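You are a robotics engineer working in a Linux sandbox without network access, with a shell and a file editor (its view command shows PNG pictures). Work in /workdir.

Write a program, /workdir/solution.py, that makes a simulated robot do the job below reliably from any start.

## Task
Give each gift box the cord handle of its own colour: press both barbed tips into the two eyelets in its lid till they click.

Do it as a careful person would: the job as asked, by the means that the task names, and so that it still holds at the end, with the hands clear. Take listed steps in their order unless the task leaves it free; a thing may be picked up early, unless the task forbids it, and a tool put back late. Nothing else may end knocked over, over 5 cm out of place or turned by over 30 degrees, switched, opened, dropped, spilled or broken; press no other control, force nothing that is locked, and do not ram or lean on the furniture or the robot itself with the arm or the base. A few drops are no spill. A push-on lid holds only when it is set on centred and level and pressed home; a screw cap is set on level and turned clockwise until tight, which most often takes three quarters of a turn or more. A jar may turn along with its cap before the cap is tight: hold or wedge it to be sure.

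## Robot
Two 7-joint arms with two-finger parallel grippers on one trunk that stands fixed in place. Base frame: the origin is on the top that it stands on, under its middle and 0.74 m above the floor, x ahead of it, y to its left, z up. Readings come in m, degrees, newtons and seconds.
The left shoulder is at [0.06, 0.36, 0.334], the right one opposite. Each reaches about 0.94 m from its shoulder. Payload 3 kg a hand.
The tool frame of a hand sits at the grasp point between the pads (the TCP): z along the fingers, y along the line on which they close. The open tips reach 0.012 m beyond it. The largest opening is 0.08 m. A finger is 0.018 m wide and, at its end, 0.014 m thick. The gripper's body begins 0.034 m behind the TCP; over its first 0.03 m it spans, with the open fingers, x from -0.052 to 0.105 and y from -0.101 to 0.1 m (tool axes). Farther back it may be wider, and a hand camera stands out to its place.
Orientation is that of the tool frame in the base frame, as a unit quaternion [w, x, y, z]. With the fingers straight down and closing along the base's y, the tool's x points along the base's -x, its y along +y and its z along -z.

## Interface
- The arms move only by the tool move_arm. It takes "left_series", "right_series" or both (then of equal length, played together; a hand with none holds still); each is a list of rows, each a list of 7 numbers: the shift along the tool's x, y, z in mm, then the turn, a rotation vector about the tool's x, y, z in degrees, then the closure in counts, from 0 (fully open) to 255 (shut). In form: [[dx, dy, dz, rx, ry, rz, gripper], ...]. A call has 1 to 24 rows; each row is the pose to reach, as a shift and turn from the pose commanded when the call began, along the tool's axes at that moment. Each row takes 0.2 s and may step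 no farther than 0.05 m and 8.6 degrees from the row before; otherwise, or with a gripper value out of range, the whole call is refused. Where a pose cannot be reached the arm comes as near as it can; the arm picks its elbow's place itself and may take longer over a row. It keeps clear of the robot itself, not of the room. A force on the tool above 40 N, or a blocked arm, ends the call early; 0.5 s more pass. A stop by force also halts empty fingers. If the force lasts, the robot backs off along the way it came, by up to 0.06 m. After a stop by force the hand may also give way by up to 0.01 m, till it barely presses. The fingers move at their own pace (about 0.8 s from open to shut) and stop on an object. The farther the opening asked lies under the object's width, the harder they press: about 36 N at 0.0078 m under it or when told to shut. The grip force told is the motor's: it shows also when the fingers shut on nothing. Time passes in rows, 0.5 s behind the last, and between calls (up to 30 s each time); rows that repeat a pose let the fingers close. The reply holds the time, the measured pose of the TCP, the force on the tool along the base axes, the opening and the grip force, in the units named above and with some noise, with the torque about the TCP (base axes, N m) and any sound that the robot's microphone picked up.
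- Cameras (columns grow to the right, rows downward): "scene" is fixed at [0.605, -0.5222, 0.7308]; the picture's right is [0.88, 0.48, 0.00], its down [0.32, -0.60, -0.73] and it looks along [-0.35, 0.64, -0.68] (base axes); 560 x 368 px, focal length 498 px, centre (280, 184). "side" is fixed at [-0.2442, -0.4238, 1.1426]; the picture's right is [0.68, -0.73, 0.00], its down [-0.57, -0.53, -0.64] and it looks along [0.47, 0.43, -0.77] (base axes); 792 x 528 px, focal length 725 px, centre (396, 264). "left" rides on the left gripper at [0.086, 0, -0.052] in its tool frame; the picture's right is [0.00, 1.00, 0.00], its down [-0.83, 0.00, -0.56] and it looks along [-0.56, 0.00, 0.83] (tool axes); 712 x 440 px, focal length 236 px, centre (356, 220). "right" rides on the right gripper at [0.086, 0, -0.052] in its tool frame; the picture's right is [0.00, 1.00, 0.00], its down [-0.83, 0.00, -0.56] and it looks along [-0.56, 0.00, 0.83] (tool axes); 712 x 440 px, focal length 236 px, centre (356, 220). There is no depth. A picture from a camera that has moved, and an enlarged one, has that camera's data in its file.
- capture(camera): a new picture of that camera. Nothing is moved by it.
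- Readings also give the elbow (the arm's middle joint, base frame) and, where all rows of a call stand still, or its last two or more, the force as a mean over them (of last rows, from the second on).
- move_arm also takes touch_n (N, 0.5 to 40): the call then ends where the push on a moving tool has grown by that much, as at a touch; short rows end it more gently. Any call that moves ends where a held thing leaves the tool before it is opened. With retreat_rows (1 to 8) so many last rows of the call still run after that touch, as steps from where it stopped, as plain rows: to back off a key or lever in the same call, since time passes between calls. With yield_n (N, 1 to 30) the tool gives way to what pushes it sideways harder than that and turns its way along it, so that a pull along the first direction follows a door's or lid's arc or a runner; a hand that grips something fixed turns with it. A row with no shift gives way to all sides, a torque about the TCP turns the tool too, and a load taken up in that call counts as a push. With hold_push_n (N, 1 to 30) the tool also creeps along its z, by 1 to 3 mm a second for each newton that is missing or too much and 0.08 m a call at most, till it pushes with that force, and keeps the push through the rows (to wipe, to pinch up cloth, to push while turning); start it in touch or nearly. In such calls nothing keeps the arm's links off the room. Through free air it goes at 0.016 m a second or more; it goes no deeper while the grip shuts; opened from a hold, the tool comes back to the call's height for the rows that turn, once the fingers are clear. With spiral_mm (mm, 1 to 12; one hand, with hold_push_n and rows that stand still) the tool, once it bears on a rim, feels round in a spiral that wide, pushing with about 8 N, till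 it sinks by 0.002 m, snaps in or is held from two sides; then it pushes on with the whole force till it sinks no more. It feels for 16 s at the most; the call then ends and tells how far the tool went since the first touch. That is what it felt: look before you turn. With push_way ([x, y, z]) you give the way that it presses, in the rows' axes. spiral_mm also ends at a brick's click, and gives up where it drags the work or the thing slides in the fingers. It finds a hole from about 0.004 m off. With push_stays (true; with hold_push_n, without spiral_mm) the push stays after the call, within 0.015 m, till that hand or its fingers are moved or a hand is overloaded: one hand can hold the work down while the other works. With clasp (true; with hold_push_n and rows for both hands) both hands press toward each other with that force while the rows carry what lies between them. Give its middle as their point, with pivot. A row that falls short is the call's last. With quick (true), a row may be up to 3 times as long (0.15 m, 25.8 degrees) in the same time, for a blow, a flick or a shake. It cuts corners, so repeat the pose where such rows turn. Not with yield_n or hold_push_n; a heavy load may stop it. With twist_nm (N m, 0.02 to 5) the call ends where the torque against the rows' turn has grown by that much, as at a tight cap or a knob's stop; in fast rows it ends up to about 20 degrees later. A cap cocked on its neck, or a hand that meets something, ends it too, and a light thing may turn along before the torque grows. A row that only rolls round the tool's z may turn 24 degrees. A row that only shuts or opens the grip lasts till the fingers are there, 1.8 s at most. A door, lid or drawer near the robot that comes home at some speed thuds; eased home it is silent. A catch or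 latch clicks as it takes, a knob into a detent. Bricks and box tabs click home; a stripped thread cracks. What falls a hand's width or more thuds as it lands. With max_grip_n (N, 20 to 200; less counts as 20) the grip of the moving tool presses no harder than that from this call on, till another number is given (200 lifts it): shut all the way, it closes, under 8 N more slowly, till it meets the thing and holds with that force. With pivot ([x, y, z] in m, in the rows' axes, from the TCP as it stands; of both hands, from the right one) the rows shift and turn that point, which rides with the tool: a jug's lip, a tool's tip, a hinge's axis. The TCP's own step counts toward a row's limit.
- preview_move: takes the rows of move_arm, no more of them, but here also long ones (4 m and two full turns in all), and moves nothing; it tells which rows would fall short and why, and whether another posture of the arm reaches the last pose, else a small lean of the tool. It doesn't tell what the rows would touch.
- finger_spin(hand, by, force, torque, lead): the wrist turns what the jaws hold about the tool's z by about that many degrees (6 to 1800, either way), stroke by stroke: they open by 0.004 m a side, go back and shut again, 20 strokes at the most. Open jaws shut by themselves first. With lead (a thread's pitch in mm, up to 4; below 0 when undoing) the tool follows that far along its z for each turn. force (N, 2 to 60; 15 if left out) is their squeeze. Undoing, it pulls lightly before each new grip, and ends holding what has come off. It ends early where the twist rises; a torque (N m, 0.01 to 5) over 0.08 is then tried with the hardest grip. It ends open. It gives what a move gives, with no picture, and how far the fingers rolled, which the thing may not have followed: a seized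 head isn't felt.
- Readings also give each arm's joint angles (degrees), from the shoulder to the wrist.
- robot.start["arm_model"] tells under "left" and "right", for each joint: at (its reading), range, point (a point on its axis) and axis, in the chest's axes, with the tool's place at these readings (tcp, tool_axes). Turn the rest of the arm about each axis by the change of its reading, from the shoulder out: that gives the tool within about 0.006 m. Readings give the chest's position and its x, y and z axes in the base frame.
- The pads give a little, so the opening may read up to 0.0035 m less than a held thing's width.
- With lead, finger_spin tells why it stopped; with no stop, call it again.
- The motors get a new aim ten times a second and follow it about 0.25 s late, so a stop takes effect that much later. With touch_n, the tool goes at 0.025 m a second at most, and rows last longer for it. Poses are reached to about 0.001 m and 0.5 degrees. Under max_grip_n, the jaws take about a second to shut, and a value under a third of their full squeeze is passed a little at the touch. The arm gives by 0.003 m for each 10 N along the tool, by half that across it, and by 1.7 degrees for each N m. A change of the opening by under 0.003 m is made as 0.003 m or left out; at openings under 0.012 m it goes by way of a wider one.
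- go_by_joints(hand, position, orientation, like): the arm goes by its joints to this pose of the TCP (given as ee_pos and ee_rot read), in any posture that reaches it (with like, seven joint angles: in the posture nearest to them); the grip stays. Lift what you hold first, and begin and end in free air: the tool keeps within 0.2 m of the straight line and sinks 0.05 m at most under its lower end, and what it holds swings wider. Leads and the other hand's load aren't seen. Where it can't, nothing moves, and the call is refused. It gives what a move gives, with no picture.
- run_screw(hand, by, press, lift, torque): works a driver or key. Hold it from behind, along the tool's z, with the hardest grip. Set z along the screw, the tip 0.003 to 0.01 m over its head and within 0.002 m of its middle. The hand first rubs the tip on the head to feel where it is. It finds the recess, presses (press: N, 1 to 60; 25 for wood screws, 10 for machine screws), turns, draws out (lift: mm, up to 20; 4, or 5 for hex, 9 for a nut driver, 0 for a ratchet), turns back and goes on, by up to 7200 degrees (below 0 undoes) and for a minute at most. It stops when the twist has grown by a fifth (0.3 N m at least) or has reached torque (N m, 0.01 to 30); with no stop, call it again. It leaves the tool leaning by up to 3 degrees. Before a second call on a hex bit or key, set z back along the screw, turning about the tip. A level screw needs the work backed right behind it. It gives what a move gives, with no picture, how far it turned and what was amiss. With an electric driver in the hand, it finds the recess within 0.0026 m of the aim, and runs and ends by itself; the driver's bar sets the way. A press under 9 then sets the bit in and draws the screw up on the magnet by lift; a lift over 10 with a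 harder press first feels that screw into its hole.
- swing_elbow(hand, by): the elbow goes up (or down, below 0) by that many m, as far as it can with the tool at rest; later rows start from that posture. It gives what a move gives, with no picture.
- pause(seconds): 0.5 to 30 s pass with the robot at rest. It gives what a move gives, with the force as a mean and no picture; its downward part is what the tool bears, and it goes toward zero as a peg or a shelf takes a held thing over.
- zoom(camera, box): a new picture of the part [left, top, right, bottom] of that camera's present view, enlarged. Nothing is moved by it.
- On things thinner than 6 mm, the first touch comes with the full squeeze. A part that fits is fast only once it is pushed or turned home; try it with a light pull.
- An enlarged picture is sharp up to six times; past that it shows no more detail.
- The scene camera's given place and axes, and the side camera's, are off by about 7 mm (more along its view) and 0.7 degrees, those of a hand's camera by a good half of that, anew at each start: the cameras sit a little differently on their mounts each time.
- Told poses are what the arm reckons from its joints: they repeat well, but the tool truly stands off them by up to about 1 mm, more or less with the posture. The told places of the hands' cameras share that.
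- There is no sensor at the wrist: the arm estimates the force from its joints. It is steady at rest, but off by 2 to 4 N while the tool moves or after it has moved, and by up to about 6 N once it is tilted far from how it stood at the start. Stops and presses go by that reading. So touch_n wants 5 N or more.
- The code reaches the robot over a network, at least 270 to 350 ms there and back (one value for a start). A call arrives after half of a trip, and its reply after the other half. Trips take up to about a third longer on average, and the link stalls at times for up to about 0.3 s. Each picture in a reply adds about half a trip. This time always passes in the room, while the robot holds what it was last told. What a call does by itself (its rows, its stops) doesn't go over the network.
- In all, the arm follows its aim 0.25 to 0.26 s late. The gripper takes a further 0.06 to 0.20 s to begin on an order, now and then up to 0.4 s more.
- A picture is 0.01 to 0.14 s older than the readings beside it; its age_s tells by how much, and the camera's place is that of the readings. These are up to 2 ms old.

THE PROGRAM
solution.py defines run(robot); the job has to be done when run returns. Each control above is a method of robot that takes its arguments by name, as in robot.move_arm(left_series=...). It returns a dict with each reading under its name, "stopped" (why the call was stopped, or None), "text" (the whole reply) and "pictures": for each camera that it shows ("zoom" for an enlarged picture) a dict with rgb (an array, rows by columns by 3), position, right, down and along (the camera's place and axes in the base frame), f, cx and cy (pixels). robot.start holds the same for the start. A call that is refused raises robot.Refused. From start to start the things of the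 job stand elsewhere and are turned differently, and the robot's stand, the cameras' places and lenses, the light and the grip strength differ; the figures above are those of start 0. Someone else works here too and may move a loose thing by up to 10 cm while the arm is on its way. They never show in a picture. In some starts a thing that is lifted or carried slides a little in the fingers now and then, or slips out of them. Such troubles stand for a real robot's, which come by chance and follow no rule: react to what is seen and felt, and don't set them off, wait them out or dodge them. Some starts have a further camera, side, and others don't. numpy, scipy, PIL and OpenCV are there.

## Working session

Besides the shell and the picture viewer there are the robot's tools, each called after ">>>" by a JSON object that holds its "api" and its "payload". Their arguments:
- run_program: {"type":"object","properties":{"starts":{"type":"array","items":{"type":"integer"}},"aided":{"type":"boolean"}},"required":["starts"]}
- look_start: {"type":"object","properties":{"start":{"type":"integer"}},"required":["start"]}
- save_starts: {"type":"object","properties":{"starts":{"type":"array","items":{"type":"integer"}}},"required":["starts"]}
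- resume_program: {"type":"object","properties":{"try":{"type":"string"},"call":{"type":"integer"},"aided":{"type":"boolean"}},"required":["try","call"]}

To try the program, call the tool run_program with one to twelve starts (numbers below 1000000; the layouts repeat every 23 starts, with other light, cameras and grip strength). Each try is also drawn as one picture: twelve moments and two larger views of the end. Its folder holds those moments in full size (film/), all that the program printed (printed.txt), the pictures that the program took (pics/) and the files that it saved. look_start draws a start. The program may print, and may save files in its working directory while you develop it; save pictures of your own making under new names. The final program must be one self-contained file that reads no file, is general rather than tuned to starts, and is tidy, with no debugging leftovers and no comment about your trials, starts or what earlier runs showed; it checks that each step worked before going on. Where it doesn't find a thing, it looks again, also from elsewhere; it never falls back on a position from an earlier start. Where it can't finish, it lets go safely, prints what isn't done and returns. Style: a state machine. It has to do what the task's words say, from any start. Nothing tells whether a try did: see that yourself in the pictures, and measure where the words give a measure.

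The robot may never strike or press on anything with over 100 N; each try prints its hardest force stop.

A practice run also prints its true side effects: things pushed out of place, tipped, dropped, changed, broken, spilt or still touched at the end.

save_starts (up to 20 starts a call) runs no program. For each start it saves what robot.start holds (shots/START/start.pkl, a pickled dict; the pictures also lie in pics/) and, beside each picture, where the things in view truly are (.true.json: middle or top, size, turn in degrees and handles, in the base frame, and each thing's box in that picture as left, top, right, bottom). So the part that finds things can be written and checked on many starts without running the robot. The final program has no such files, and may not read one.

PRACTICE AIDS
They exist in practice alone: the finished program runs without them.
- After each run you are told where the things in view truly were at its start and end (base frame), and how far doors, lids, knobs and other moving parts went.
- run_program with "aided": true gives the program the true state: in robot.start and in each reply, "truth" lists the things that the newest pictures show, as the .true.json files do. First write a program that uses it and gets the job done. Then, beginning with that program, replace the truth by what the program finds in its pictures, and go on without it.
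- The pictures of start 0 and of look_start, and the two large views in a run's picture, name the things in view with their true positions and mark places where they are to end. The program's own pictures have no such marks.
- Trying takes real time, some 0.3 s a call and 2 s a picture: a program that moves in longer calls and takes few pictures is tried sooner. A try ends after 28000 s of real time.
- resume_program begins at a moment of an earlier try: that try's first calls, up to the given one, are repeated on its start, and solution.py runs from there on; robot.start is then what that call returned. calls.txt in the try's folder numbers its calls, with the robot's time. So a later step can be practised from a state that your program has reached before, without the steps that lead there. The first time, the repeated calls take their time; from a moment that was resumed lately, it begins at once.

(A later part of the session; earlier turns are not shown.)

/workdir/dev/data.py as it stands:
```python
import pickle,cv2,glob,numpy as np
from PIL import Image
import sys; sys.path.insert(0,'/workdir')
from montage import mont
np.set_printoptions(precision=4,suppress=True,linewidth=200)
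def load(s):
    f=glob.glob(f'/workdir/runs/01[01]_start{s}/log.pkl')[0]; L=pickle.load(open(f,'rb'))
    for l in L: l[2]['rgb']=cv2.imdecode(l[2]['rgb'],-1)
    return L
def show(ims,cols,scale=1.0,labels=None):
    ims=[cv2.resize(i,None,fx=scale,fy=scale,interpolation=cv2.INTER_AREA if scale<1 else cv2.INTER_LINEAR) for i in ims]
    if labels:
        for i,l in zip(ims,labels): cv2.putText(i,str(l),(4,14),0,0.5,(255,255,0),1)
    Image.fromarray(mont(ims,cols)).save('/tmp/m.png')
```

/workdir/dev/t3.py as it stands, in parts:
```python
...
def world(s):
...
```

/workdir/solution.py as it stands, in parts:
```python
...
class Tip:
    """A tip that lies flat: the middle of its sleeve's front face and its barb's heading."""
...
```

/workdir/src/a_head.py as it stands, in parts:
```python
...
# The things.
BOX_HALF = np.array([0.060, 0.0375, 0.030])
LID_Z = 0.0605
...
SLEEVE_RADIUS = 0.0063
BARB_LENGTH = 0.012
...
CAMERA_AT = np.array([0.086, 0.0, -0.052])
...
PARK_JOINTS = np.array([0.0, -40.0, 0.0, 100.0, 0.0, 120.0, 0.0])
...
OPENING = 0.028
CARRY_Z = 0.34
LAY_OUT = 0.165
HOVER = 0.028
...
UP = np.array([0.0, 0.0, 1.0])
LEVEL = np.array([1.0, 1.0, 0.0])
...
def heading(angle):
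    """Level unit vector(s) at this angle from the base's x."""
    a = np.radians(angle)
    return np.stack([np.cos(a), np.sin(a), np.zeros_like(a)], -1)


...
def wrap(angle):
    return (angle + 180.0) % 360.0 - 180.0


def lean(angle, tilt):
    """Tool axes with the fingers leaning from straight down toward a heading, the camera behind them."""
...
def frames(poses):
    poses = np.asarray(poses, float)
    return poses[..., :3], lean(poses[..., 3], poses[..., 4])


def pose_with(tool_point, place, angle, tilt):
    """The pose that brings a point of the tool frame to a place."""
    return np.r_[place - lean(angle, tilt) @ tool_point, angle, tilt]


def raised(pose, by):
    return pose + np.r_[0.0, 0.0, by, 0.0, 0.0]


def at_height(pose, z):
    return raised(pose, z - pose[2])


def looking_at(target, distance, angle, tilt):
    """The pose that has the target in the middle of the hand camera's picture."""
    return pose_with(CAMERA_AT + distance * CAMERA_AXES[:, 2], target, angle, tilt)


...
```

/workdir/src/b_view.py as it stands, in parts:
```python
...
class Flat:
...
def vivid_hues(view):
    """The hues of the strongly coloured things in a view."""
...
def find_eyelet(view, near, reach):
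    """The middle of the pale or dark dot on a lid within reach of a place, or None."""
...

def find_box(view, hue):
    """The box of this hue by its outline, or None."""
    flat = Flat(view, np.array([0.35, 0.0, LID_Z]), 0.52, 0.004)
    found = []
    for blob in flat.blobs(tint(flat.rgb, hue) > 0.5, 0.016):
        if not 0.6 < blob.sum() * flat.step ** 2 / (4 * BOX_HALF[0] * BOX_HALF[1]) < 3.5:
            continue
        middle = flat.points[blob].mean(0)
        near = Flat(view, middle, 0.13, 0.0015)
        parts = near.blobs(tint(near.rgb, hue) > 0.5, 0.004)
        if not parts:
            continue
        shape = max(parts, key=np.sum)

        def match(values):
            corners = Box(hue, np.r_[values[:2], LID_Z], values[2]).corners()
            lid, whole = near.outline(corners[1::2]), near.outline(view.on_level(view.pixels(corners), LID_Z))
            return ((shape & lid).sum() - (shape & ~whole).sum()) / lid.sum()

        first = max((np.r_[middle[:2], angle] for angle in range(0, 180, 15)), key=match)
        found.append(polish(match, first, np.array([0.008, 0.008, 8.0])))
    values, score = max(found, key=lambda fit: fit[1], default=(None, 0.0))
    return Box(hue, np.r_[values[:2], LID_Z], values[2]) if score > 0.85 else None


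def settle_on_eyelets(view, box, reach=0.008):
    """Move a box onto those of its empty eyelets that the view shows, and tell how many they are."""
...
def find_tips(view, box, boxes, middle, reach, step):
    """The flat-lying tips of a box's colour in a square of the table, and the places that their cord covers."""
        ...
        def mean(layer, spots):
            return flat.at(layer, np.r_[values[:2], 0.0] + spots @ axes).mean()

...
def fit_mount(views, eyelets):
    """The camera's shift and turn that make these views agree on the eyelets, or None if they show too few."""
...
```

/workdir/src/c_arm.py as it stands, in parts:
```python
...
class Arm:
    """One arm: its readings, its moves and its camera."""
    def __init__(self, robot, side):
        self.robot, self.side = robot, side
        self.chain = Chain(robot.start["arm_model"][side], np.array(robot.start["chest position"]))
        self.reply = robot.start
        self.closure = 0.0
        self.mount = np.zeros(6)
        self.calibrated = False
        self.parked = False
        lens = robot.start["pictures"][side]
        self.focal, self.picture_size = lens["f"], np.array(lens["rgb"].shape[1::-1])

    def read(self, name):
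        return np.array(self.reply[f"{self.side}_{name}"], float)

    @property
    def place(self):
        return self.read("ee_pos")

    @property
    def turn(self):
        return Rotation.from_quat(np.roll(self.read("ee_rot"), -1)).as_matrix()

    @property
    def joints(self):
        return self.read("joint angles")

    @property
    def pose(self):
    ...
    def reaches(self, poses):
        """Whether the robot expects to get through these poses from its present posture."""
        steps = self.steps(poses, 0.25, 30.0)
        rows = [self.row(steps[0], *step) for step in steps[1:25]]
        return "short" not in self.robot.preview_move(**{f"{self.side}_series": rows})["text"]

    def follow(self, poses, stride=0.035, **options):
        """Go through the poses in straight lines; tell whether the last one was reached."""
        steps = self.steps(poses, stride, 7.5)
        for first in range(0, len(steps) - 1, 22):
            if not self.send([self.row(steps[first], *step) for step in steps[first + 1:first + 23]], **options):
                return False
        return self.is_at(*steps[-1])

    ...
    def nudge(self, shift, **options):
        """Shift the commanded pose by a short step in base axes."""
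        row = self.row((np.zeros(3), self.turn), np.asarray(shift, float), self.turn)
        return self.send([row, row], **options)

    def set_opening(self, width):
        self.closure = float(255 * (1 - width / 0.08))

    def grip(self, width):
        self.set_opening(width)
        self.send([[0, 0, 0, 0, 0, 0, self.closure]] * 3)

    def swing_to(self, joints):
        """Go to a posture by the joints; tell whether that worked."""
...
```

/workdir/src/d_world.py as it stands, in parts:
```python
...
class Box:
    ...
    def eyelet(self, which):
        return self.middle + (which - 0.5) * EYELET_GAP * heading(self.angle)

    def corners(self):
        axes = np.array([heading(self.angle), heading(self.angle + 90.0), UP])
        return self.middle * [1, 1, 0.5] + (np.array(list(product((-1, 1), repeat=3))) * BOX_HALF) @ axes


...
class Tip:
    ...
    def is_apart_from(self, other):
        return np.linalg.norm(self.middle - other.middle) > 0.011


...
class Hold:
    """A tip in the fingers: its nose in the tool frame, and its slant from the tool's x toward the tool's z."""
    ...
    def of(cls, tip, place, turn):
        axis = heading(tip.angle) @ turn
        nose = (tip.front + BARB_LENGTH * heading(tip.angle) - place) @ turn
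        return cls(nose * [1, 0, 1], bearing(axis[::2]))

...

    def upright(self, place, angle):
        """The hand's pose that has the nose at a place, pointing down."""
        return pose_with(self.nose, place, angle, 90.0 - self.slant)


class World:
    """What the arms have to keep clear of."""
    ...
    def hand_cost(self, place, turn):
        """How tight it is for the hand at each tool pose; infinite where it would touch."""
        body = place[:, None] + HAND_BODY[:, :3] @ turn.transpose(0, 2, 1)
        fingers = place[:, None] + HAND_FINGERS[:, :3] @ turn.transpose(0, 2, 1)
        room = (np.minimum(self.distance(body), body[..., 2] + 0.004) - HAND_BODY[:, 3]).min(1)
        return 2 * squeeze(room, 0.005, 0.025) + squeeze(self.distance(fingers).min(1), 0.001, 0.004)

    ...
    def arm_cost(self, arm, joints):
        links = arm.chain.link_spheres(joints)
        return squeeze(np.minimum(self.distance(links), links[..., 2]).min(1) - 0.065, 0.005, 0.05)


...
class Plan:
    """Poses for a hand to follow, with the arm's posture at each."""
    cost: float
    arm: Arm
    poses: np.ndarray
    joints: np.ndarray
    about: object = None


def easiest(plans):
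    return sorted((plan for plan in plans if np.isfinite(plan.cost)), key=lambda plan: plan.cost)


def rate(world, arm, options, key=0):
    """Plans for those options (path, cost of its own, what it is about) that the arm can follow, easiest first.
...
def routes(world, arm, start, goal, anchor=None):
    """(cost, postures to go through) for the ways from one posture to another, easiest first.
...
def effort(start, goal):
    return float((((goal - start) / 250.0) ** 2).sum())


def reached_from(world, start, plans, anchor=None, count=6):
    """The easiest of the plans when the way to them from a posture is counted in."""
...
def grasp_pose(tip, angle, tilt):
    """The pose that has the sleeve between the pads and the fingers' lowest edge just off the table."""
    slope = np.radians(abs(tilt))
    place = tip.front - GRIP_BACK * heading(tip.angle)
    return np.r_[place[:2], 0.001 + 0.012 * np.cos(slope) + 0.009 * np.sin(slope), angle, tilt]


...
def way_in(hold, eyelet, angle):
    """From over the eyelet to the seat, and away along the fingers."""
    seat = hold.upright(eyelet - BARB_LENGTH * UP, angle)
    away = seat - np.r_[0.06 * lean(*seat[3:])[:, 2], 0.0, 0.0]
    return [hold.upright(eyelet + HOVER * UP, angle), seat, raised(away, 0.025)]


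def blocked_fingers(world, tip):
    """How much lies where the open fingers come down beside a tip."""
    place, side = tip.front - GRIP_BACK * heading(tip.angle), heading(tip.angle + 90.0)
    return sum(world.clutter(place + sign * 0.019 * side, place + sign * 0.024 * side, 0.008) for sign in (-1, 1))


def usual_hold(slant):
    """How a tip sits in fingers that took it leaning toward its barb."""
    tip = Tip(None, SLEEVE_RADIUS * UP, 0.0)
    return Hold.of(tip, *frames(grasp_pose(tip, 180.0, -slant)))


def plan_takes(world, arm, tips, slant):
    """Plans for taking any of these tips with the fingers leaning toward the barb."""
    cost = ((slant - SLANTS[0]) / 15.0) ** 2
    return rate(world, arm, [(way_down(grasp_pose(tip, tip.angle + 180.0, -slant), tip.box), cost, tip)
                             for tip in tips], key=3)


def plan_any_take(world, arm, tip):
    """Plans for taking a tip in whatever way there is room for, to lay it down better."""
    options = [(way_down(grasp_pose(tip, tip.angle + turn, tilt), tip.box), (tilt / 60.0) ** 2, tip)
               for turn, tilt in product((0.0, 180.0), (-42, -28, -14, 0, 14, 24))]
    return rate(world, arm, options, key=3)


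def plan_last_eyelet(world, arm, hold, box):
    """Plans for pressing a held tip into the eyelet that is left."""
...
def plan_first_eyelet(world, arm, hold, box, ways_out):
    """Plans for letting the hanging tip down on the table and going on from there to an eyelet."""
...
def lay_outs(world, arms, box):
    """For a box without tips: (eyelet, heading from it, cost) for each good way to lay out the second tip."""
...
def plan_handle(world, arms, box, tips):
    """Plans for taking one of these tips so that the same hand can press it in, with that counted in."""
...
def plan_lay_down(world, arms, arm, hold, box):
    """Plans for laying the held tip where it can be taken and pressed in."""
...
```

```bash
cd /workdir/dev && cat > t7.py <<'EOF'
from t3 import *
for s in map(int,sys.argv[1:]):
  W,arms=world(s); box=W.boxes[1]
  for which in (0,1):
    e=box.eyelet(which); box.seated[which]=True
    tips=[Tip(box,(e+LAY_OUT*heading(a))*[1,1,0]+SLEEVE_RADIUS*UP,a) for a in (165,180,195)]
    for a in arms:
        print(s,'seated',which,a.side,'takes',[(t.about.angle,round(float(t.cost),1),round(float(W.hand_cost(*frames(t.poses)).max()),1)) for t in plan_takes(W,a,tips,42.)], [t.joints[0].round() for t in plan_takes(W,a,tips,42.)[:1]])
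        for p in plan_last_eyelet(W,a,usual_hold(42.),box)[:4]:
            print('      beta',p.poses[0,3],'c %.1f'%p.cost,'hand',W.hand_cost(*frames(p.poses)).max().round(1),'arm',W.arm_cost(a,p.joints).max().round(1),p.joints[0].round(),p.joints[2].round())
    box.seated[which]=False
EOF
python t7.py 4 11
```

```text
4 seated 0 right takes [(180, 1.4, 1.4), (165, 1.5, 1.5), (165, 1.5, 1.5), (180, 1.5, 1.4), (165, 1.5, 1.5), (165, 1.6, 1.5)] [array([ 48.,   5., -12., 145.,  26.,  68.,  18.])]
      beta 10.0 c 0.3 hand 0.0 arm 0.0 [ 125.   25.  -83.  142. -125.    6. -194.] [ 101.   31.  -53.  138. -138.   16. -174.]
      beta 0.0 c 0.4 hand 0.0 arm 0.2 [ 128.   51.  -87.  137. -117.  -12. -181.] [ 113.   45.  -64.  135. -122.    4. -173.]
      beta -10.0 c 1.0 hand 0.0 arm 0.3 [106.  35. -42. 128. 121. -29. -44.] [110.  54. -42. 126. 123. -18. -33.]
      beta 0.0 c 1.0 hand 0.0 arm 0.7 [134.  44. -76. 157.  12. -10.  59.] [119.  54. -57. 153.  13. -20.  68.]
4 seated 0 left takes [(180, 1.4, 1.4), (180, 1.4, 1.4), (180, 1.4, 1.4), (165, 1.5, 1.5), (165, 1.5, 1.5)] [array([ 57.,  26.,  -3., 113.,  36.,  72.,  33.])]
      beta -20.0 c 0.2 hand 0.0 arm 0.0 [ 113.   26.  -67.  131. -129.    4. -194.] [  95.   34.  -44.  128. -141.   13. -177.]
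      beta -10.0 c 0.3 hand 0.0 arm 0.1 [ 123.   49.  -79.  125. -123.  -12. -178.] [ 110.   48.  -60.  124. -126.    1. -173.]
      beta -30.0 c 0.5 hand 0.0 arm 0.0 [  83.   13.  -37.  133. -142.   11. -200.] [  75.   26.  -25.  130. -154.   20. -182.]
      beta 0.0 c 0.9 hand 0.0 arm 0.3 [103.  38. -37. 118. 121. -29. -52.] [108.  55. -40. 116. 122. -19. -40.]
4 seated 1 right takes [(180, 1.4, 1.4), (180, 1.4, 1.4), (180, 1.5, 1.4)] [array([ 51.,  11.,  -8., 136.,  31.,  69.,  22.])]
      beta 0.0 c 0.2 hand 0.0 arm 0.0 [ 132.   31.  -94.  148. -125.    4. -188.] [ 105.   31.  -61.  145. -135.   16. -171.]
      beta 20.0 c 0.7 hand 0.0 arm 0.0 [  34.   -4.   -2.  152. -148.   18. -202.] [  35.   12.    1.  151. -157.   32. -189.]
      beta -10.0 c 0.8 hand 0.0 arm 0.5 [138.  45. -78. 164.  21.  -7.  58.] [119.  53. -56. 159.  21. -19.  68.]
      beta -10.0 c 1.0 hand 0.0 arm 0.6 [ 129.   54.  -91.  142. -121.  -15. -172.] [ 115.   47.  -70.  141. -121.    1. -167.]
4 seated 1 left takes [(180, 1.4, 1.4), (180, 1.4, 1.4), (180, 1.5, 1.4)] [array([ 54.,  19.,  -5., 125.,  34.,  71.,  28.])]
      beta -20.0 c 0.3 hand 0.2 arm 0.0 [ 116.   46.  -70.  116. -127.  -10. -181.] [ 104.   47.  -52.  115. -130.    2. -177.]
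      beta -10.0 c 0.8 hand 0.0 arm 0.3 [100.  41. -32. 109. 120. -27. -59.] [107.  57. -39. 108. 121. -17. -47.]
      beta -20.0 c 0.9 hand 0.2 arm 0.3 [121.  43. -63. 139.   4. -13.  52.] [112.  55. -52. 135.   7. -21.  59.]
      beta -30.0 c 1.5 hand 1.4 arm 0.0 [ 100.   28.  -51.  120. -137.    2. -193.] [  88.   36.  -35.  118. -146.   11. -181.]
11 seated 0 right takes [(180, 1.4, 1.4), (165, 1.4, 1.4), (165, 1.4, 1.4), (180, 1.4, 1.4), (165, 1.5, 1.4), (180, 1.5, 1.4), (165, 1.5, 1.4)] [array([ 50.,  17.,  -6., 128.,  31.,  72.,  24.])]
      beta 10.0 c 0.4 hand 0.0 arm 0.2 [ 116.   53.  -76.  116. -125.  -16. -175.] [ 106.   53.  -60.  116. -125.   -4. -173.]
      beta 10.0 c 0.6 hand 0.0 arm 0.3 [121.  45. -67. 141.   3. -10.  60.] [112.  57. -55. 137.   5. -17.  66.]
      beta 20.0 c 0.8 hand 0.7 arm 0.0 [ 106.   32.  -62.  122. -132.   -1. -189.] [  91.   38.  -43.  120. -140.    9. -178.]
      beta 0.0 c 1.1 hand 0.0 arm 1.0 [125.  49. -70. 138.   5.   2.  68.] [117.  59. -58. 134.   8.  -5.  73.]
11 seated 0 left takes [(180, 1.4, 1.4), (165, 1.4, 1.4), (180, 1.4, 1.4), (180, 1.5, 1.4)] [array([ 50.,  18.,  -6., 126.,  31.,  72.,  25.])]
      beta 0.0 c 0.2 hand 0.0 arm 0.0 [ 121.   41.  -83.  136. -123.   -5. -183.] [ 103.   40.  -59.  134. -129.    8. -173.]
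      beta 10.0 c 0.7 hand 0.0 arm 0.6 [104.  35. -44. 131. 113. -26. -39.] [111.  58. -47. 129. 118. -11. -27.]
      beta 0.0 c 0.7 hand 0.0 arm 0.1 [126.  42. -75. 157.   8. -15.  58.] [111.  54. -56. 152.   9. -25.  67.]
      beta -20.0 c 0.8 hand 0.0 arm 0.0 [  75.    5.  -39.  143. -143.   16. -203.] [  69.   21.  -28.  139. -157.   24. -179.]
11 seated 1 right takes [(180, 1.4, 1.4), (180, 1.4, 1.4), (180, 1.5, 1.4)] [array([ 52.,  24.,  -4., 117.,  33.,  74.,  29.])]
      beta 10.0 c 0.1 hand 0.0 arm 0.0 [ 117.   34.  -75.  132. -126.   -1. -188.] [  98.   37.  -52.  129. -135.   11. -175.]
      beta 0.0 c 0.7 hand 0.0 arm 0.5 [128.  46. -73. 150.   9.  -7.  61.] [116.  56. -57. 145.  11. -16.  69.]
      beta 20.0 c 0.8 hand 0.0 arm 0.0 [  93.   13.  -51.  136. -134.   12. -203.] [  80.   27.  -35.  132. -148.   19. -180.]
      beta 10.0 c 0.9 hand 0.0 arm 0.0 [122.  40. -70. 152.   6. -19.  52.] [109.  53. -53. 147.   8. -28.  60.]
11 seated 1 left takes [(180, 1.4, 1.4), (180, 1.5, 1.4)] [array([ 46.,  12.,  -8., 135.,  28.,  71.,  20.])]
      beta -10.0 c 0.1 hand 0.0 arm 0.0 [ 117.   38.  -75.  129. -126.   -4. -186.] [ 100.   40.  -53.  127. -133.    8. -175.]
      beta -20.0 c 0.7 hand 0.1 arm 0.0 [  97.   16.  -55.  134. -133.   10. -201.] [  83.   29.  -36.  130. -147.   17. -180.]
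      beta -10.0 c 0.8 hand 0.0 arm 0.1 [122.  41. -69. 150.   6. -17.  53.] [110.  54. -54. 146.   8. -26.  61.]
      beta 0.0 c 0.8 hand 0.0 arm 0.7 [128.  47. -72. 148.   9.  -5.  62.] [116.  57. -57. 143.  11. -13.  69.]
```

```bash
cd /workdir && cat > src/e_job.py <<'EOF'


# ---------------------------------------------------------------- the job

class Job:
    """The state machine: each state is a method that returns the next one, or None at the end."""

    def __init__(self, robot):
        self.arms = [Arm(robot, side) for side in ("right", "left")]
        self.arm = self.arms[0]
        self.world = World()
        self.plan = None
        self.tip = None
        self.hold = None
        self.tried = []
        self.refused = []

    @property
    def box(self):
        return self.tip.box

    @property
    def open_boxes(self):
        return [box for box in self.world.boxes if box.empty and box.mishaps < PATIENCE]

    # Moves and looks that several states use.

    def rise(self, z):
        if self.arm.place[2] < z - 0.005:
            self.arm.follow([at_height(self.arm.pose, z)])

    def travel(self, joints, anchor=None):
        """Bring the working arm to a posture; tell whether it got there."""
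        self.arm.parked = False
        for attempt in range(3):
            ways = routes(self.world, self.arm, self.arm.joints, joints, anchor)
            if not ways and anchor is None:
                self.rise(min(self.arm.place[2] + 0.1, 0.45))
            elif ways and all(self.arm.swing_to(stop) for stop in ways[attempt % len(ways)][1]):
                return True
        return False

    def park(self):
        if not self.arm.parked:
            self.rise(0.2)
            self.arm.parked = self.travel(PARK_JOINTS)

    def work_with(self, arm):
        if arm is not self.arm:
            self.park()
            self.arm = arm

    def go_to_any(self, poses):
        """Bring the empty hand to the easiest of these poses; the earlier ones are preferred."""
        plans = rate(self.world, self.arm, [([pose], 0.3 * k, None) for k, pose in enumerate(poses)])
        plans = easiest(replace(plan, cost=plan.cost + effort(self.arm.joints, plan.joints[0])) for plan in plans)
        return any(self.travel(plan.joints[0]) for plan in plans[:2])

    def overview(self, x, y, z):
        """A view of the table from a camera place high over it, or None."""
        if self.go_to_any([pose_with(CAMERA_AT, np.array([x, y, z]), angle, -20.0) for angle in (0.0, 15.0, -15.0)]):
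            return self.arm.look(np.array([x - 0.02, y, 0.0]), 0.61 * z)
        return None

    def boxes_moved(self, view):
        """Put each box where the view shows it; tell whether one was far from where it was thought to be."""
        moved = False
        for box in self.world.boxes:
            seen = find_box(view, box.hue, self.world.chart_foot + 0.02)
            if seen is None:
                continue
            turn = wrap(2 * (seen.angle - box.angle)) / 2
            if np.linalg.norm(seen.middle - box.middle) > 0.014 or abs(turn) > 10.0:
                box.middle, box.angle, moved = seen.middle, box.angle + turn, True
                settle_on_eyelets(view, box, 0.014)
        return moved

    def find_tip_again(self, radius):
        """Look closely where the chosen tip was; tell whether it is still about there."""
        view = self.arm.look(self.tip.middle, radius)
        tips, self.world.cords[self.box] = find_tips(view, self.box, self.world.boxes, self.tip.middle, radius,
                                                     radius / 110)
        tips = [tip for tip in tips if not tip.is_apart_from(self.tip) and abs(wrap(tip.angle - self.tip.angle)) < 20]
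        if tips:
            self.tip = tips[0]
        return bool(tips)

    def still_held(self):
        """Check the tip in the fingers and note how it sits there now."""
        if self.arm.read("gripper_width") < 0.008:
            return False
        middle = self.hold.nose - 0.016 * self.hold.axis
        view = self.arm.look(self.arm.place + self.arm.turn @ middle, 0.028)
        self.hold = fit_hold(view, self.arm.place, self.arm.turn, self.hold) or self.hold
        return True

    def mishap(self, state):
        self.box.mishaps += 1
        return state

    # The states.

    def start(self):
        """Take both hands up and out of the way."""
        for arm in self.arms:
            arm.set_opening(OPENING)
            arm.follow([at_height(arm.pose, 0.45) - [0.06, 0, 0, 0, 0]])
        for self.arm in self.arms[::-1]:
            self.park()
        return self.find_boxes

    def find_boxes(self):
        """Find the boxes by their colours and their eyelets."""
        world = self.world
        for place in VIEWPOINTS:
            view = self.overview(*place)
            for hue in [] if view is None else vivid_hues(view):
                box = find_box(view, hue, 1.0) if all(abs(wrap(hue - box.hue)) > 25 for box in world.boxes) else None
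                if box and settle_on_eyelets(view, box, 0.016):
                    world.boxes.append(box)
            if len(world.boxes) >= USUAL_BOXES:
                break
        if not world.boxes:
            return self.finish
        world.chart_foot = max(box.corners()[:, 0].max() for box in world.boxes)
        return self.calibrate

    def calibrate(self):
        """Find how each hand's camera sits on its mount, from views of the eyelets."""
        for arm in self.arms:
            self.work_with(arm)
            for _ in range(3):
                view = self.overview(*VIEWPOINTS[0])
                if view is None:
                    continue
                self.boxes_moved(view)
                views, middle = [view], np.mean([box.middle for box in self.world.boxes], 0)
                for far, angle, tilt in CALIBRATION_VIEWS:
                    if self.go_to_any([looking_at(middle, far + more, angle + turn, tilt)
                                       for more, turn in product((0.0, 0.04), (0.0, 10.0, -10.0))]):
                        views.append(arm.look())
                mount = fit_mount(views, np.array([box.eyelet(which) for box in self.world.boxes for which in (0, 1)]))
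                if mount is not None:
                    arm.mount = mount
                    break
        return self.survey

    def survey(self):
        """See where the boxes stand and the loose tips lie now."""
        world = self.world
        if not self.open_boxes:
            return self.finish
        world.tips = []
        for place in VIEWPOINTS:
            view = self.overview(*place)
            if view is None:
                continue
            self.boxes_moved(view)
            for box in world.boxes:
                settle_on_eyelets(view, box, 0.012)
                tips, cord = find_tips(view, box, world.boxes, np.array([0.17, 0.0, 0.0]), 0.48, 0.0015)
                known = [tip for tip in world.tips if tip.box is box]
                tips = [tip for tip in tips if tip.front[0] < world.chart_foot + 0.02
                        and all(tip.is_apart_from(other) for other in known)]
                world.tips += tips[:len(box.empty) - len(known)]
                if not known:
                    world.cords[box] = cord
            if all(any(tip.box is box for tip in world.tips) for box in self.open_boxes):
                break
        return self.choose

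    def choose(self):
        """Pick a tip, a hand and a way to take it; a handle that is half in comes first."""
        world = self.world
        for begun in (True, False):
            plans = []
            for box in (box for box in self.open_boxes if any(box.seated) == begun):
                tips = [tip for tip in world.tips if tip.box is box]
                plans += plan_handle(world, self.arms, box, tips) if tips else []
                plans += [replace(plan, cost=plan.cost + DETOUR_COST)
                          for tip, arm in product(tips, self.arms) for plan in plan_any_take(world, arm, tip)]
            for plan in plans:
                tip = plan.about
                plan.cost += 4.0 * blocked_fingers(world, tip) + 4.0 * tip.covered + 0.2 * (plan.arm is not self.arm)
                plan.cost += sum(1.0 + 2.0 * plan.is_like(old) for old in self.tried if not tip.is_apart_from(old.about))
            if plans:
                self.plan = easiest(plans)[0]
                self.tip = self.plan.about
                return self.approach
        for box in self.open_boxes:
            box.mishaps += PATIENCE // 2
        self.work_with(self.arms[self.arm is self.arms[0]])
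        return self.survey

    def approach(self):
        """Come down over the tip, checking on the way that it and the boxes are where they were."""
        plan, arm, first = self.plan, self.plan.arm, self.tip
        self.work_with(arm)
        self.tried.append(plan)
        if not (self.travel(plan.joints[0]) and arm.reaches(plan.poses[1:]) and arm.follow(plan.poses[1:2])):
            return self.mishap(self.choose)
        if self.boxes_moved(arm.look()) or not self.find_tip_again(0.09):
            return self.mishap(self.survey)

        def grasp():
            return grasp_pose(self.tip, plan.poses[3, 3] + wrap(self.tip.angle - first.angle), plan.poses[3, 4])

        if not (np.isfinite(self.world.hand_cost(*frames([grasp()]))[0]) and arm.follow([raised(grasp(), 0.035)])
                and self.find_tip_again(0.05)):
            return self.mishap(self.let_go)
        arm.follow([raised(grasp(), 0.02), grasp()], touch_n=12.0)
        return self.grasp if np.linalg.norm(arm.place - grasp()[:3]) < 0.005 else self.mishap(self.let_go)

    def grasp(self):
        """Shut the fingers on the sleeve and lift it."""
        arm = self.arm
        arm.grip(0.0)
        if not 0.009 < arm.read("gripper_width") < 0.014:
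            return self.mishap(self.let_go)
        self.hold = Hold.of(self.tip, arm.place, arm.turn)
        self.rise(0.05)
        if not self.still_held():
            return self.mishap(self.let_go)
        self.tried.pop()
        self.refused = []
        return self.carry

    def carry(self):
        """Take the tip toward an eyelet, if it sits well in the fingers and there is a way."""
        world, arm, box = self.world, self.arm, self.box
        self.rise(0.13 if any(box.seated) else CARRY_Z)
        if not self.still_held():
            return self.mishap(self.let_go)
        if not self.hold.is_fit_to_press:
            return self.lay_down
        if any(box.seated):
            plans = plan_last_eyelet(world, arm, self.hold, box)
        else:
            plans = plan_first_eyelet(world, arm, self.hold, box, lay_outs(world, self.arms, box))
        plans = reached_from(world, arm.joints, self.untried(plans), box.anchor, 10)
        if not plans or len(self.refused) > 3:
            return self.lay_down
        self.plan = plans[0]
        if not (self.travel(self.plan.joints[0], box.anchor) and arm.reaches(self.plan.poses[1:])):
            self.refused.append(self.plan)
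            return self.carry
        return self.locate_eyelet

    def untried(self, plans):
        return [plan for plan in plans if not any(plan.is_like(old) for old in self.refused)]

    def locate_eyelet(self):
        """Measure the eyelet with this hand's own camera, and bring the barb over it."""
        arm, box, plan = self.arm, self.box, self.plan
        if not self.still_held():
            return self.mishap(self.let_go)
        if self.boxes_moved(arm.look()):
            return self.mishap(self.carry) if box.mishaps < PATIENCE else self.lay_down
        view = arm.look(box.middle, 0.06)
        settle_on_eyelets(view, box, 0.012)
        eyelet = find_eyelet(view, box.eyelet(plan.about), 0.006)
        if eyelet is None:
            self.refused.append(plan)
            return self.carry
        box.middle = box.middle + eyelet - box.eyelet(plan.about)
        if not arm.follow([*plan.poses[1:-3], self.over_eyelet(HOVER)], stride=0.025):
            self.refused.append(plan)
            return self.carry
        return self.aim

    def over_eyelet(self, height, off=(0.0, 0.0)):
        """The pose that has the nose so high over the eyelet, and off it by so much ahead and to the left."""
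        angle = self.plan.poses[-3, 3]
        shift = off[0] * heading(angle) + off[1] * heading(angle + 90.0) + height * UP
        return self.hold.upright(self.box.eyelet(self.plan.about) + shift, angle)

    def aim(self):
        """With the barb just over the eyelet, check both once more."""
        arm, box, which = self.arm, self.box, self.plan.about
        if not self.still_held():
            return self.mishap(self.let_go)
        if not self.hold.is_fit_to_press:
            return self.lay_down
        eyelet = find_eyelet(arm.look(box.eyelet(which), 0.02), box.eyelet(which), 0.008)
        if eyelet is not None:
            side = arm.turn[:, 1]
            box.middle = box.middle + side * LEVEL * (side @ (eyelet - box.eyelet(which)))
        elif self.boxes_moved(arm.look()):
            return self.mishap(self.carry)
        return self.press

    def press(self):
        """Feel for the eyelet, and push the barb in till it clicks."""
        arm = self.arm
        for off in SEARCH:
            if not arm.follow([self.over_eyelet(0.004, off)], stride=0.012):
                break
            if self.push_home():
                self.box.seated[self.plan.about] = True
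                return self.let_go
            if arm.read("gripper_width") < 0.008:
                return self.mishap(self.let_go)
        arm.follow([self.over_eyelet(HOVER)])
        self.refused.append(self.plan)
        return self.mishap(self.lay_down)

    def push_home(self):
        """Push down in short steps for as long as the barb goes in; without a click, come back up."""
        arm = self.arm
        top, asked = arm.place[2], 0.0
        nose = top + (arm.turn @ self.hold.nose)[2]
        for step in (0.007, *[0.003] * 8):
            free = arm.nudge(-step * UP)
            asked += step
            gone = top - arm.place[2]
            depth, spring = LID_Z - (nose - gone), asked - gone
            if "snap" in arm.reply["text"] and depth > BARB_LENGTH / 2:
                arm.nudge(max(spring - 0.001, 0.0) * UP)
                return True
            if not free or spring > (0.015 if depth > 0.0025 else 0.005):
                break
        arm.nudge(asked * UP)
        return False

    def lay_down(self):
        """Lay the tip flat where it can be taken better."""
        world, arm, box = self.world, self.arm, self.box
        self.rise(0.13 if any(box.seated) else CARRY_Z)
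        self.refused = []
        plans = plan_lay_down(world, self.arms, arm, self.hold, box)
        for _ in range(4):
            for plan in reached_from(world, arm.joints, self.untried(plans), box.anchor, 12)[:1]:
                if self.travel(plan.joints[0], box.anchor) and arm.reaches(plan.poses[1:]):
                    arm.follow(plan.poses[1:-1], stride=0.025)
                    arm.follow(plan.poses[-1:], touch_n=10.0)
                    return self.mishap(self.let_go)
                self.refused.append(plan)
        return self.mishap(self.let_go)

    def let_go(self):
        """Open the fingers and draw the hand back along them, then up."""
        arm = self.arm
        arm.grip(OPENING)
        pose = arm.pose
        if pose[4] > 25.0:
            arm.follow([backed_off(pose)], stride=0.015)
        self.rise(0.2)
        return self.survey

    def finish(self):
        """Take the hands out of the way and tell what isn't done."""
        for self.arm in (self.arm, *self.arms):
            self.park()
        if not self.world.boxes:
            print("Not done: no gift box was found.")
        for box in self.world.boxes:
            if box.empty:
                print(f"Not done: {len(box.empty)} of 2 tips aren't in the box at {box.middle[:2].round(2)}.")
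        return None


def run(robot):
    state = Job(robot).start
    while state:
        state = state()
EOF
python - <<'EOF'
p='/workdir/src/a_head.py'; s=open(p).read()
s=s.replace('''
UP = np''','''# Camera places for a view of the table; distance, heading and tilt for views of the eyelets.
VIEWPOINTS = ((0.30, 0.0, 0.50), (0.24, 0.2, 0.40), (0.24, -0.2, 0.40), (0.42, 0.15, 0.42), (0.42, -0.15, 0.42))
CALIBRATION_VIEWS = ((0.2, 0.0, 15.0), (0.27, 55.0, -15.0), (0.2, 0.0, -25.0), (0.27, -55.0, -15.0))
# Where to feel for an eyelet: ahead of and to the left of where it was seen.
SEARCH = np.array([(0, 0), (-1, 0), (1, 0), (-2, 0), (2, 0), (-0.5, 0.8), (0.5, -0.8), (0.5, 0.8), (-0.5, -0.8)]) * 0.0024
DETOUR_COST = 5.5
PATIENCE = 12

UP = np''',1)
s=s.replace("BOX_HALF =","USUAL_BOXES = 3\nBOX_HALF =",1)
s=s.replace('''def looking_at(''','''def backed_off(pose):
    """The pose drawn back along the fingers and a little up."""
    return pose + np.r_[0.025 * UP - 0.06 * lean(*pose[3:])[:, 2], 0.0, 0.0]


def looking_at(''')
open(p,'w').write(s)
p='/workdir/src/d_world.py'; s=open(p).read()
s=s.replace('''    away = seat - np.r_[0.06 * lean(*seat[3:])[:, 2], 0.0, 0.0]
    return [hold.upright(eyelet + HOVER * UP, angle), seat, raised(away, 0.025)]''','''    return [hold.upright(eyelet + HOVER * UP, angle), seat, backed_off(seat)]''')
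s=s.replace('''    about: object = None
''','''    about: object = None

    def is_like(self, other):
        return (self.arm is other.arm and np.abs(self.joints[-1] - other.joints[-1]).max() < 20.0
                and np.linalg.norm(self.poses[-1, :3] - other.poses[-1, :3]) < 0.03)
''')
s=s.replace('''    def upright(self''','''    @property
    def is_fit_to_press(self):
        """Whether the tip slants so that the hand can set it upright, and stands out far enough."""
        return 27.0 < self.slant < 62.0 and self.nose @ self.axis > 0.026

    def upright(self''')
open(p,'w').write(s)
p='/workdir/src/b_view.py'; s=open(p).read()
s=s.replace('''def find_box(view, hue):
    """The box of this hue by its outline, or None."""''','''def find_box(view, hue, farthest):
    """The box of this hue by its outline, no farther ahead than given, or None."""''')
s=s.replace('''        middle = flat.points[blob].mean(0)
        near =''','''        middle = flat.points[blob].mean(0)
        if middle[0] > farthest:
            continue
        near =''')
s+='''

def fit_hold(view, place, turn, hold):
    return None
'''
open(p,'w').write(s)
p='/workdir/src/c_arm.py'; s=open(p).read()
s=s.replace("        self.calibrated = False\n","")
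open(p,'w').write(s)
p='/workdir/dev/t3.py'; s=open(p).read()
s=s.replace(",h)",",h,1.0)"); open(p,'w').write(s)
EOF
cat > dev/dbg.py <<'EOF'


# ---- development wrapper
import pickle, time, traceback
np.set_printoptions(precision=4, suppress=True, linewidth=220)
class Spy:
    def __init__(s, robot, log):
        s.r, s.log, s.start, s.Refused, s.n, s.t, s.truth = robot, log, robot.start, robot.Refused, 0, 0.0, robot.start.get('truth')
        s.known = {}
    def __getattr__(s, name):
        def call(**k):
            s.n += 1
            try: r = getattr(s.r, name)(**k)
            except s.Refused as e:
                s.log(f'    #{s.n} {name} REFUSED {str(e)[:200]}'); raise
            s.t = r.get('time_s', s.t); s.truth = r.get('truth', s.truth)
            side = k.get('hand') or k.get('camera') or ('left' if 'left_series' in k else 'right')
            o = f'    #{s.n} {s.t:.1f} {name} {side[0]}'
            if name == 'preview_move': o += ' ' + r['text'][:160].replace('\n', ' ')
            elif name in ('move_arm', 'go_by_joints'):
                if name == 'move_arm': o += ' n%d %s' % (len(k[side + '_series']), np.round(k[side + '_series'][-1], 1))
                else: o += ' like %s' % np.round(k['like'])
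                o += ' -> %s F %s w %.4f q %s' % (np.array(r[side + '_ee_pos']), np.array(r[side + '_wrist_force']), r[side + '_gripper_width'], np.round(r[side + '_joint angles']))
                if r['stopped']: o += ' STOPPED ' + str(r['stopped'])
            o += ''.join(' <' + l + '>' for l in r.get('text', '').split('\n') if 'heard' in l)
            s.log(o)
            for t in r.get('truth') or []:
                if 'gift' in t['name']:
                    c = np.r_[t['centre'], t['yaw'] / 1000]; old = s.known.get(t['name'])
                    if old is not None and np.abs(c - old).max() > 0.0025: s.log(f'    TRUTH moved {t["name"]} {old} -> {c}')
                    if old is None or np.abs(c - old).max() > 0.0025: s.known[t['name']] = c
            return r
        return call
def run(robot):
    f = open('log.txt', 'w')
    def log(x): f.write(x + '\n'); f.flush()
    spy = Spy(robot, log); job = Job(spy); state = job.start; seq = []; shots = []
    look = Arm.look
    def spy_look(arm, *a):
        v = look(arm, *a); p = dict(v.picture); p['rgb'] = cv2.imencode('.png', p['rgb'])[1]
        shots.append(dict(n=spy.n, state=state.__name__, side=arm.side, pic=p, mount=arm.mount, place=arm.place, turn=arm.turn, args=a, truth=spy.truth,
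                          hold=job.hold and (job.hold.nose, job.hold.slant), hue=job.tip and job.box.hue, width=float(arm.read('gripper_width')),
                          boxes=[(b.hue, b.middle, b.angle, list(b.seated)) for b in job.world.boxes], foot=job.world.chart_foot))
        return v
    Arm.look = spy_look
    fh = fit_hold
    def spy_fit(view, place, turn, hold, *a):
        h = fh(view, place, turn, hold, *a); log('    hold %s %.1f -> %s' % (hold.nose * 1000, hold.slant, h and '%s %.1f' % (h.nose * 1000, h.slant))); return h
    globals()['fit_hold'] = spy_fit
    try:
        while state:
            name = state.__name__; t0 = time.process_time(); log(f'{name} @{spy.t:.1f} #{spy.n}'); seq.append(name)
            nxt = state(); W = job.world
            if name in ('survey', 'find_boxes', 'locate_eyelet', 'aim'): log('  boxes ' + '; '.join('%d %s %.1f %s m%d' % (b.hue, b.middle[:2], b.angle, np.array(b.seated, int), b.mishaps) for b in W.boxes))
            if name == 'survey': log('  tips ' + '; '.join('%d %s %.0f s%.2f c%d' % (t.box.hue, t.front[:2].round(3), t.angle, t.score, t.covered) for t in W.tips))
            if name == 'calibrate': log('  mounts ' + ' '.join(str(a.mount * 1000) for a in job.arms))
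            if name in ('choose', 'carry') and job.plan: log('  plan %s hue %d cost %.1f first %s last %s about %s' % (job.plan.arm.side, job.box.hue, job.plan.cost, job.plan.poses[0].round(3), job.plan.poses[-1].round(3), job.plan.about if name == 'carry' else ''))
            log('  cpu %.1f' % (time.process_time() - t0)); state = nxt
            if spy.t > 1500: log('TIME OUT'); break
    except Exception:
        log(traceback.format_exc()); print(traceback.format_exc()[-600:])
    pickle.dump(shots, open('shots.pkl', 'wb'))
    short = dict(survey='S', choose='c', approach='a', grasp='g', carry='C', locate_eyelet='l', aim='m', press='P', lay_down='L', let_go='o ', finish='F')
    print('%.0f s' % spy.t, ''.join(short.get(x, '' if x in ('start', 'find_boxes', 'calibrate') else '[' + x + ']') for x in seq), [sum(b.seated) for b in job.world.boxes])
EOF
cat > build.sh <<'EOF'
#!/bin/bash
cd /workdir; cat src/a_head.py src/b_view.py src/c_arm.py src/d_world.py src/e_job.py > solution.py
if [ "$1" != final ]; then cat dev/dbg.py >> solution.py; fi
python -m py_compile solution.py && rm -rf __pycache__ && wc -l solution.py
EOF
chmod +x build.sh; ./build.sh
```

```text
1360 solution.py
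```

>>> {"api": "run_program", "payload": {"starts": [0,4], "aided": true}}

```text
start 0: the program ran to its end; ended at 6 s after 3 calls; force stops 0; side effects: none; picture: runs/012_start0/film.png
truly, at the start (base frame, m): purple cord handle middle [0.228, 0.011, 0.003]; purple cord tip middle [0.293, 0.051, 0.007], turned -81.0 degrees; purple cord tip middle [0.302, -0.008, 0.007], turned -81.0 degrees; pink cord handle middle [0.237, -0.12, 0.003]; pink cord tip middle [0.296, -0.073, 0.007], turned -75.0 degrees; pink cord tip middle [0.312, -0.131, 0.007], turned -75.0 degrees; green cord handle middle [0.24, 0.312, 0.003]; green cord tip middle [0.316, 0.306, 0.007], turned -118.0 degrees; green cord tip middle [0.288, 0.253, 0.007], turned -118.0 degrees; purple cord spool middle [0.635, 0.53, 0.045], turned -90.0 degrees; purple gift box middle [0.449, 0.236, 0.03], turned -78.0 degrees; handle chart middle [0.613, 0.127, 0.113], turned -92.0 degrees; green gift box middle [0.445, -0.124, 0.03], turned -117.0 degrees; pink gift box middle [0.435, 0.044, 0.03], turned -84.0 degrees; green webbing roll middle [0.625, -0.38, 0.013], turned -90.0 degrees
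truly, at the end (base frame, m): purple cord handle middle [0.228, 0.011, 0.003]; purple cord tip middle [0.293, 0.051, 0.007], turned -81.0 degrees; purple cord tip middle [0.302, -0.008, 0.007], turned -81.0 degrees; pink cord handle middle [0.237, -0.12, 0.003]; pink cord tip middle [0.296, -0.073, 0.007], turned -75.0 degrees; pink cord tip middle [0.312, -0.131, 0.007], turned -75.0 degrees; green cord handle middle [0.24, 0.312, 0.003]; green cord tip middle [0.316, 0.306, 0.007], turned -118.0 degrees; green cord tip middle [0.288, 0.253, 0.007], turned -118.0 degrees; handle chart middle [0.613, 0.127, 0.113], turned -92.0 degrees
Not done: no gift box was found.
6 s F []

start 4: the program ran to its end; ended at 509 s after 327 calls; force stops 0; side effects: none; picture: runs/012_start4/film.png
truly, at the start (base frame, m): purple cord handle middle [0.278, -0.085, 0.003]; purple cord tip middle [0.343, -0.045, 0.007], turned -82.0 degrees; purple cord tip middle [0.351, -0.105, 0.007], turned -82.0 degrees; pink cord handle middle [0.226, -0.205, 0.003]; pink cord tip middle [0.284, -0.156, 0.007], turned -72.0 degrees; pink cord tip middle [0.302, -0.213, 0.007], turned -72.0 degrees; green cord handle middle [0.181, 0.021, 0.003]; green cord tip middle [0.254, 0.043, 0.007], turned -96.0 degrees; green cord tip middle [0.247, -0.017, 0.007], turned -96.0 degrees; purple gift box middle [0.421, 0.095, 0.03], turned -95.0 degrees; green gift box middle [0.432, -0.234, 0.03], turned -76.0 degrees; handle chart middle [0.617, -0.124, 0.113], turned -94.0 degrees; purple cord spool middle [0.635, 0.38, 0.045], turned -90.0 degrees; pink gift box middle [0.431, -0.077, 0.03], turned -92.0 degrees
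truly, at the end (base frame, m): purple cord handle middle [0.419, 0.108, 0.076]; purple cord tip middle [0.418, 0.058, 0.067], turned -178.0 degrees; purple cord tip middle [0.424, 0.13, 0.066], turned 125.0 degrees; pink cord handle middle [0.441, -0.069, 0.072]; pink cord tip middle [0.431, -0.113, 0.066], turned 63.0 degrees; pink cord tip middle [0.432, -0.041, 0.066], turned -157.0 degrees; green cord handle middle [0.421, -0.266, 0.069]; green cord tip middle [0.423, -0.199, 0.066], turned 84.0 degrees; green cord tip middle [0.441, -0.269, 0.066], turned 59.0 degrees
509 s ScacagCCClmPo ScagClmPo ScaScagClmPo ScagClmPo ScacacacacacacacacagCLo ScagClmPo ScagCLo ScagClmPo SF [2, 2, 2]
```

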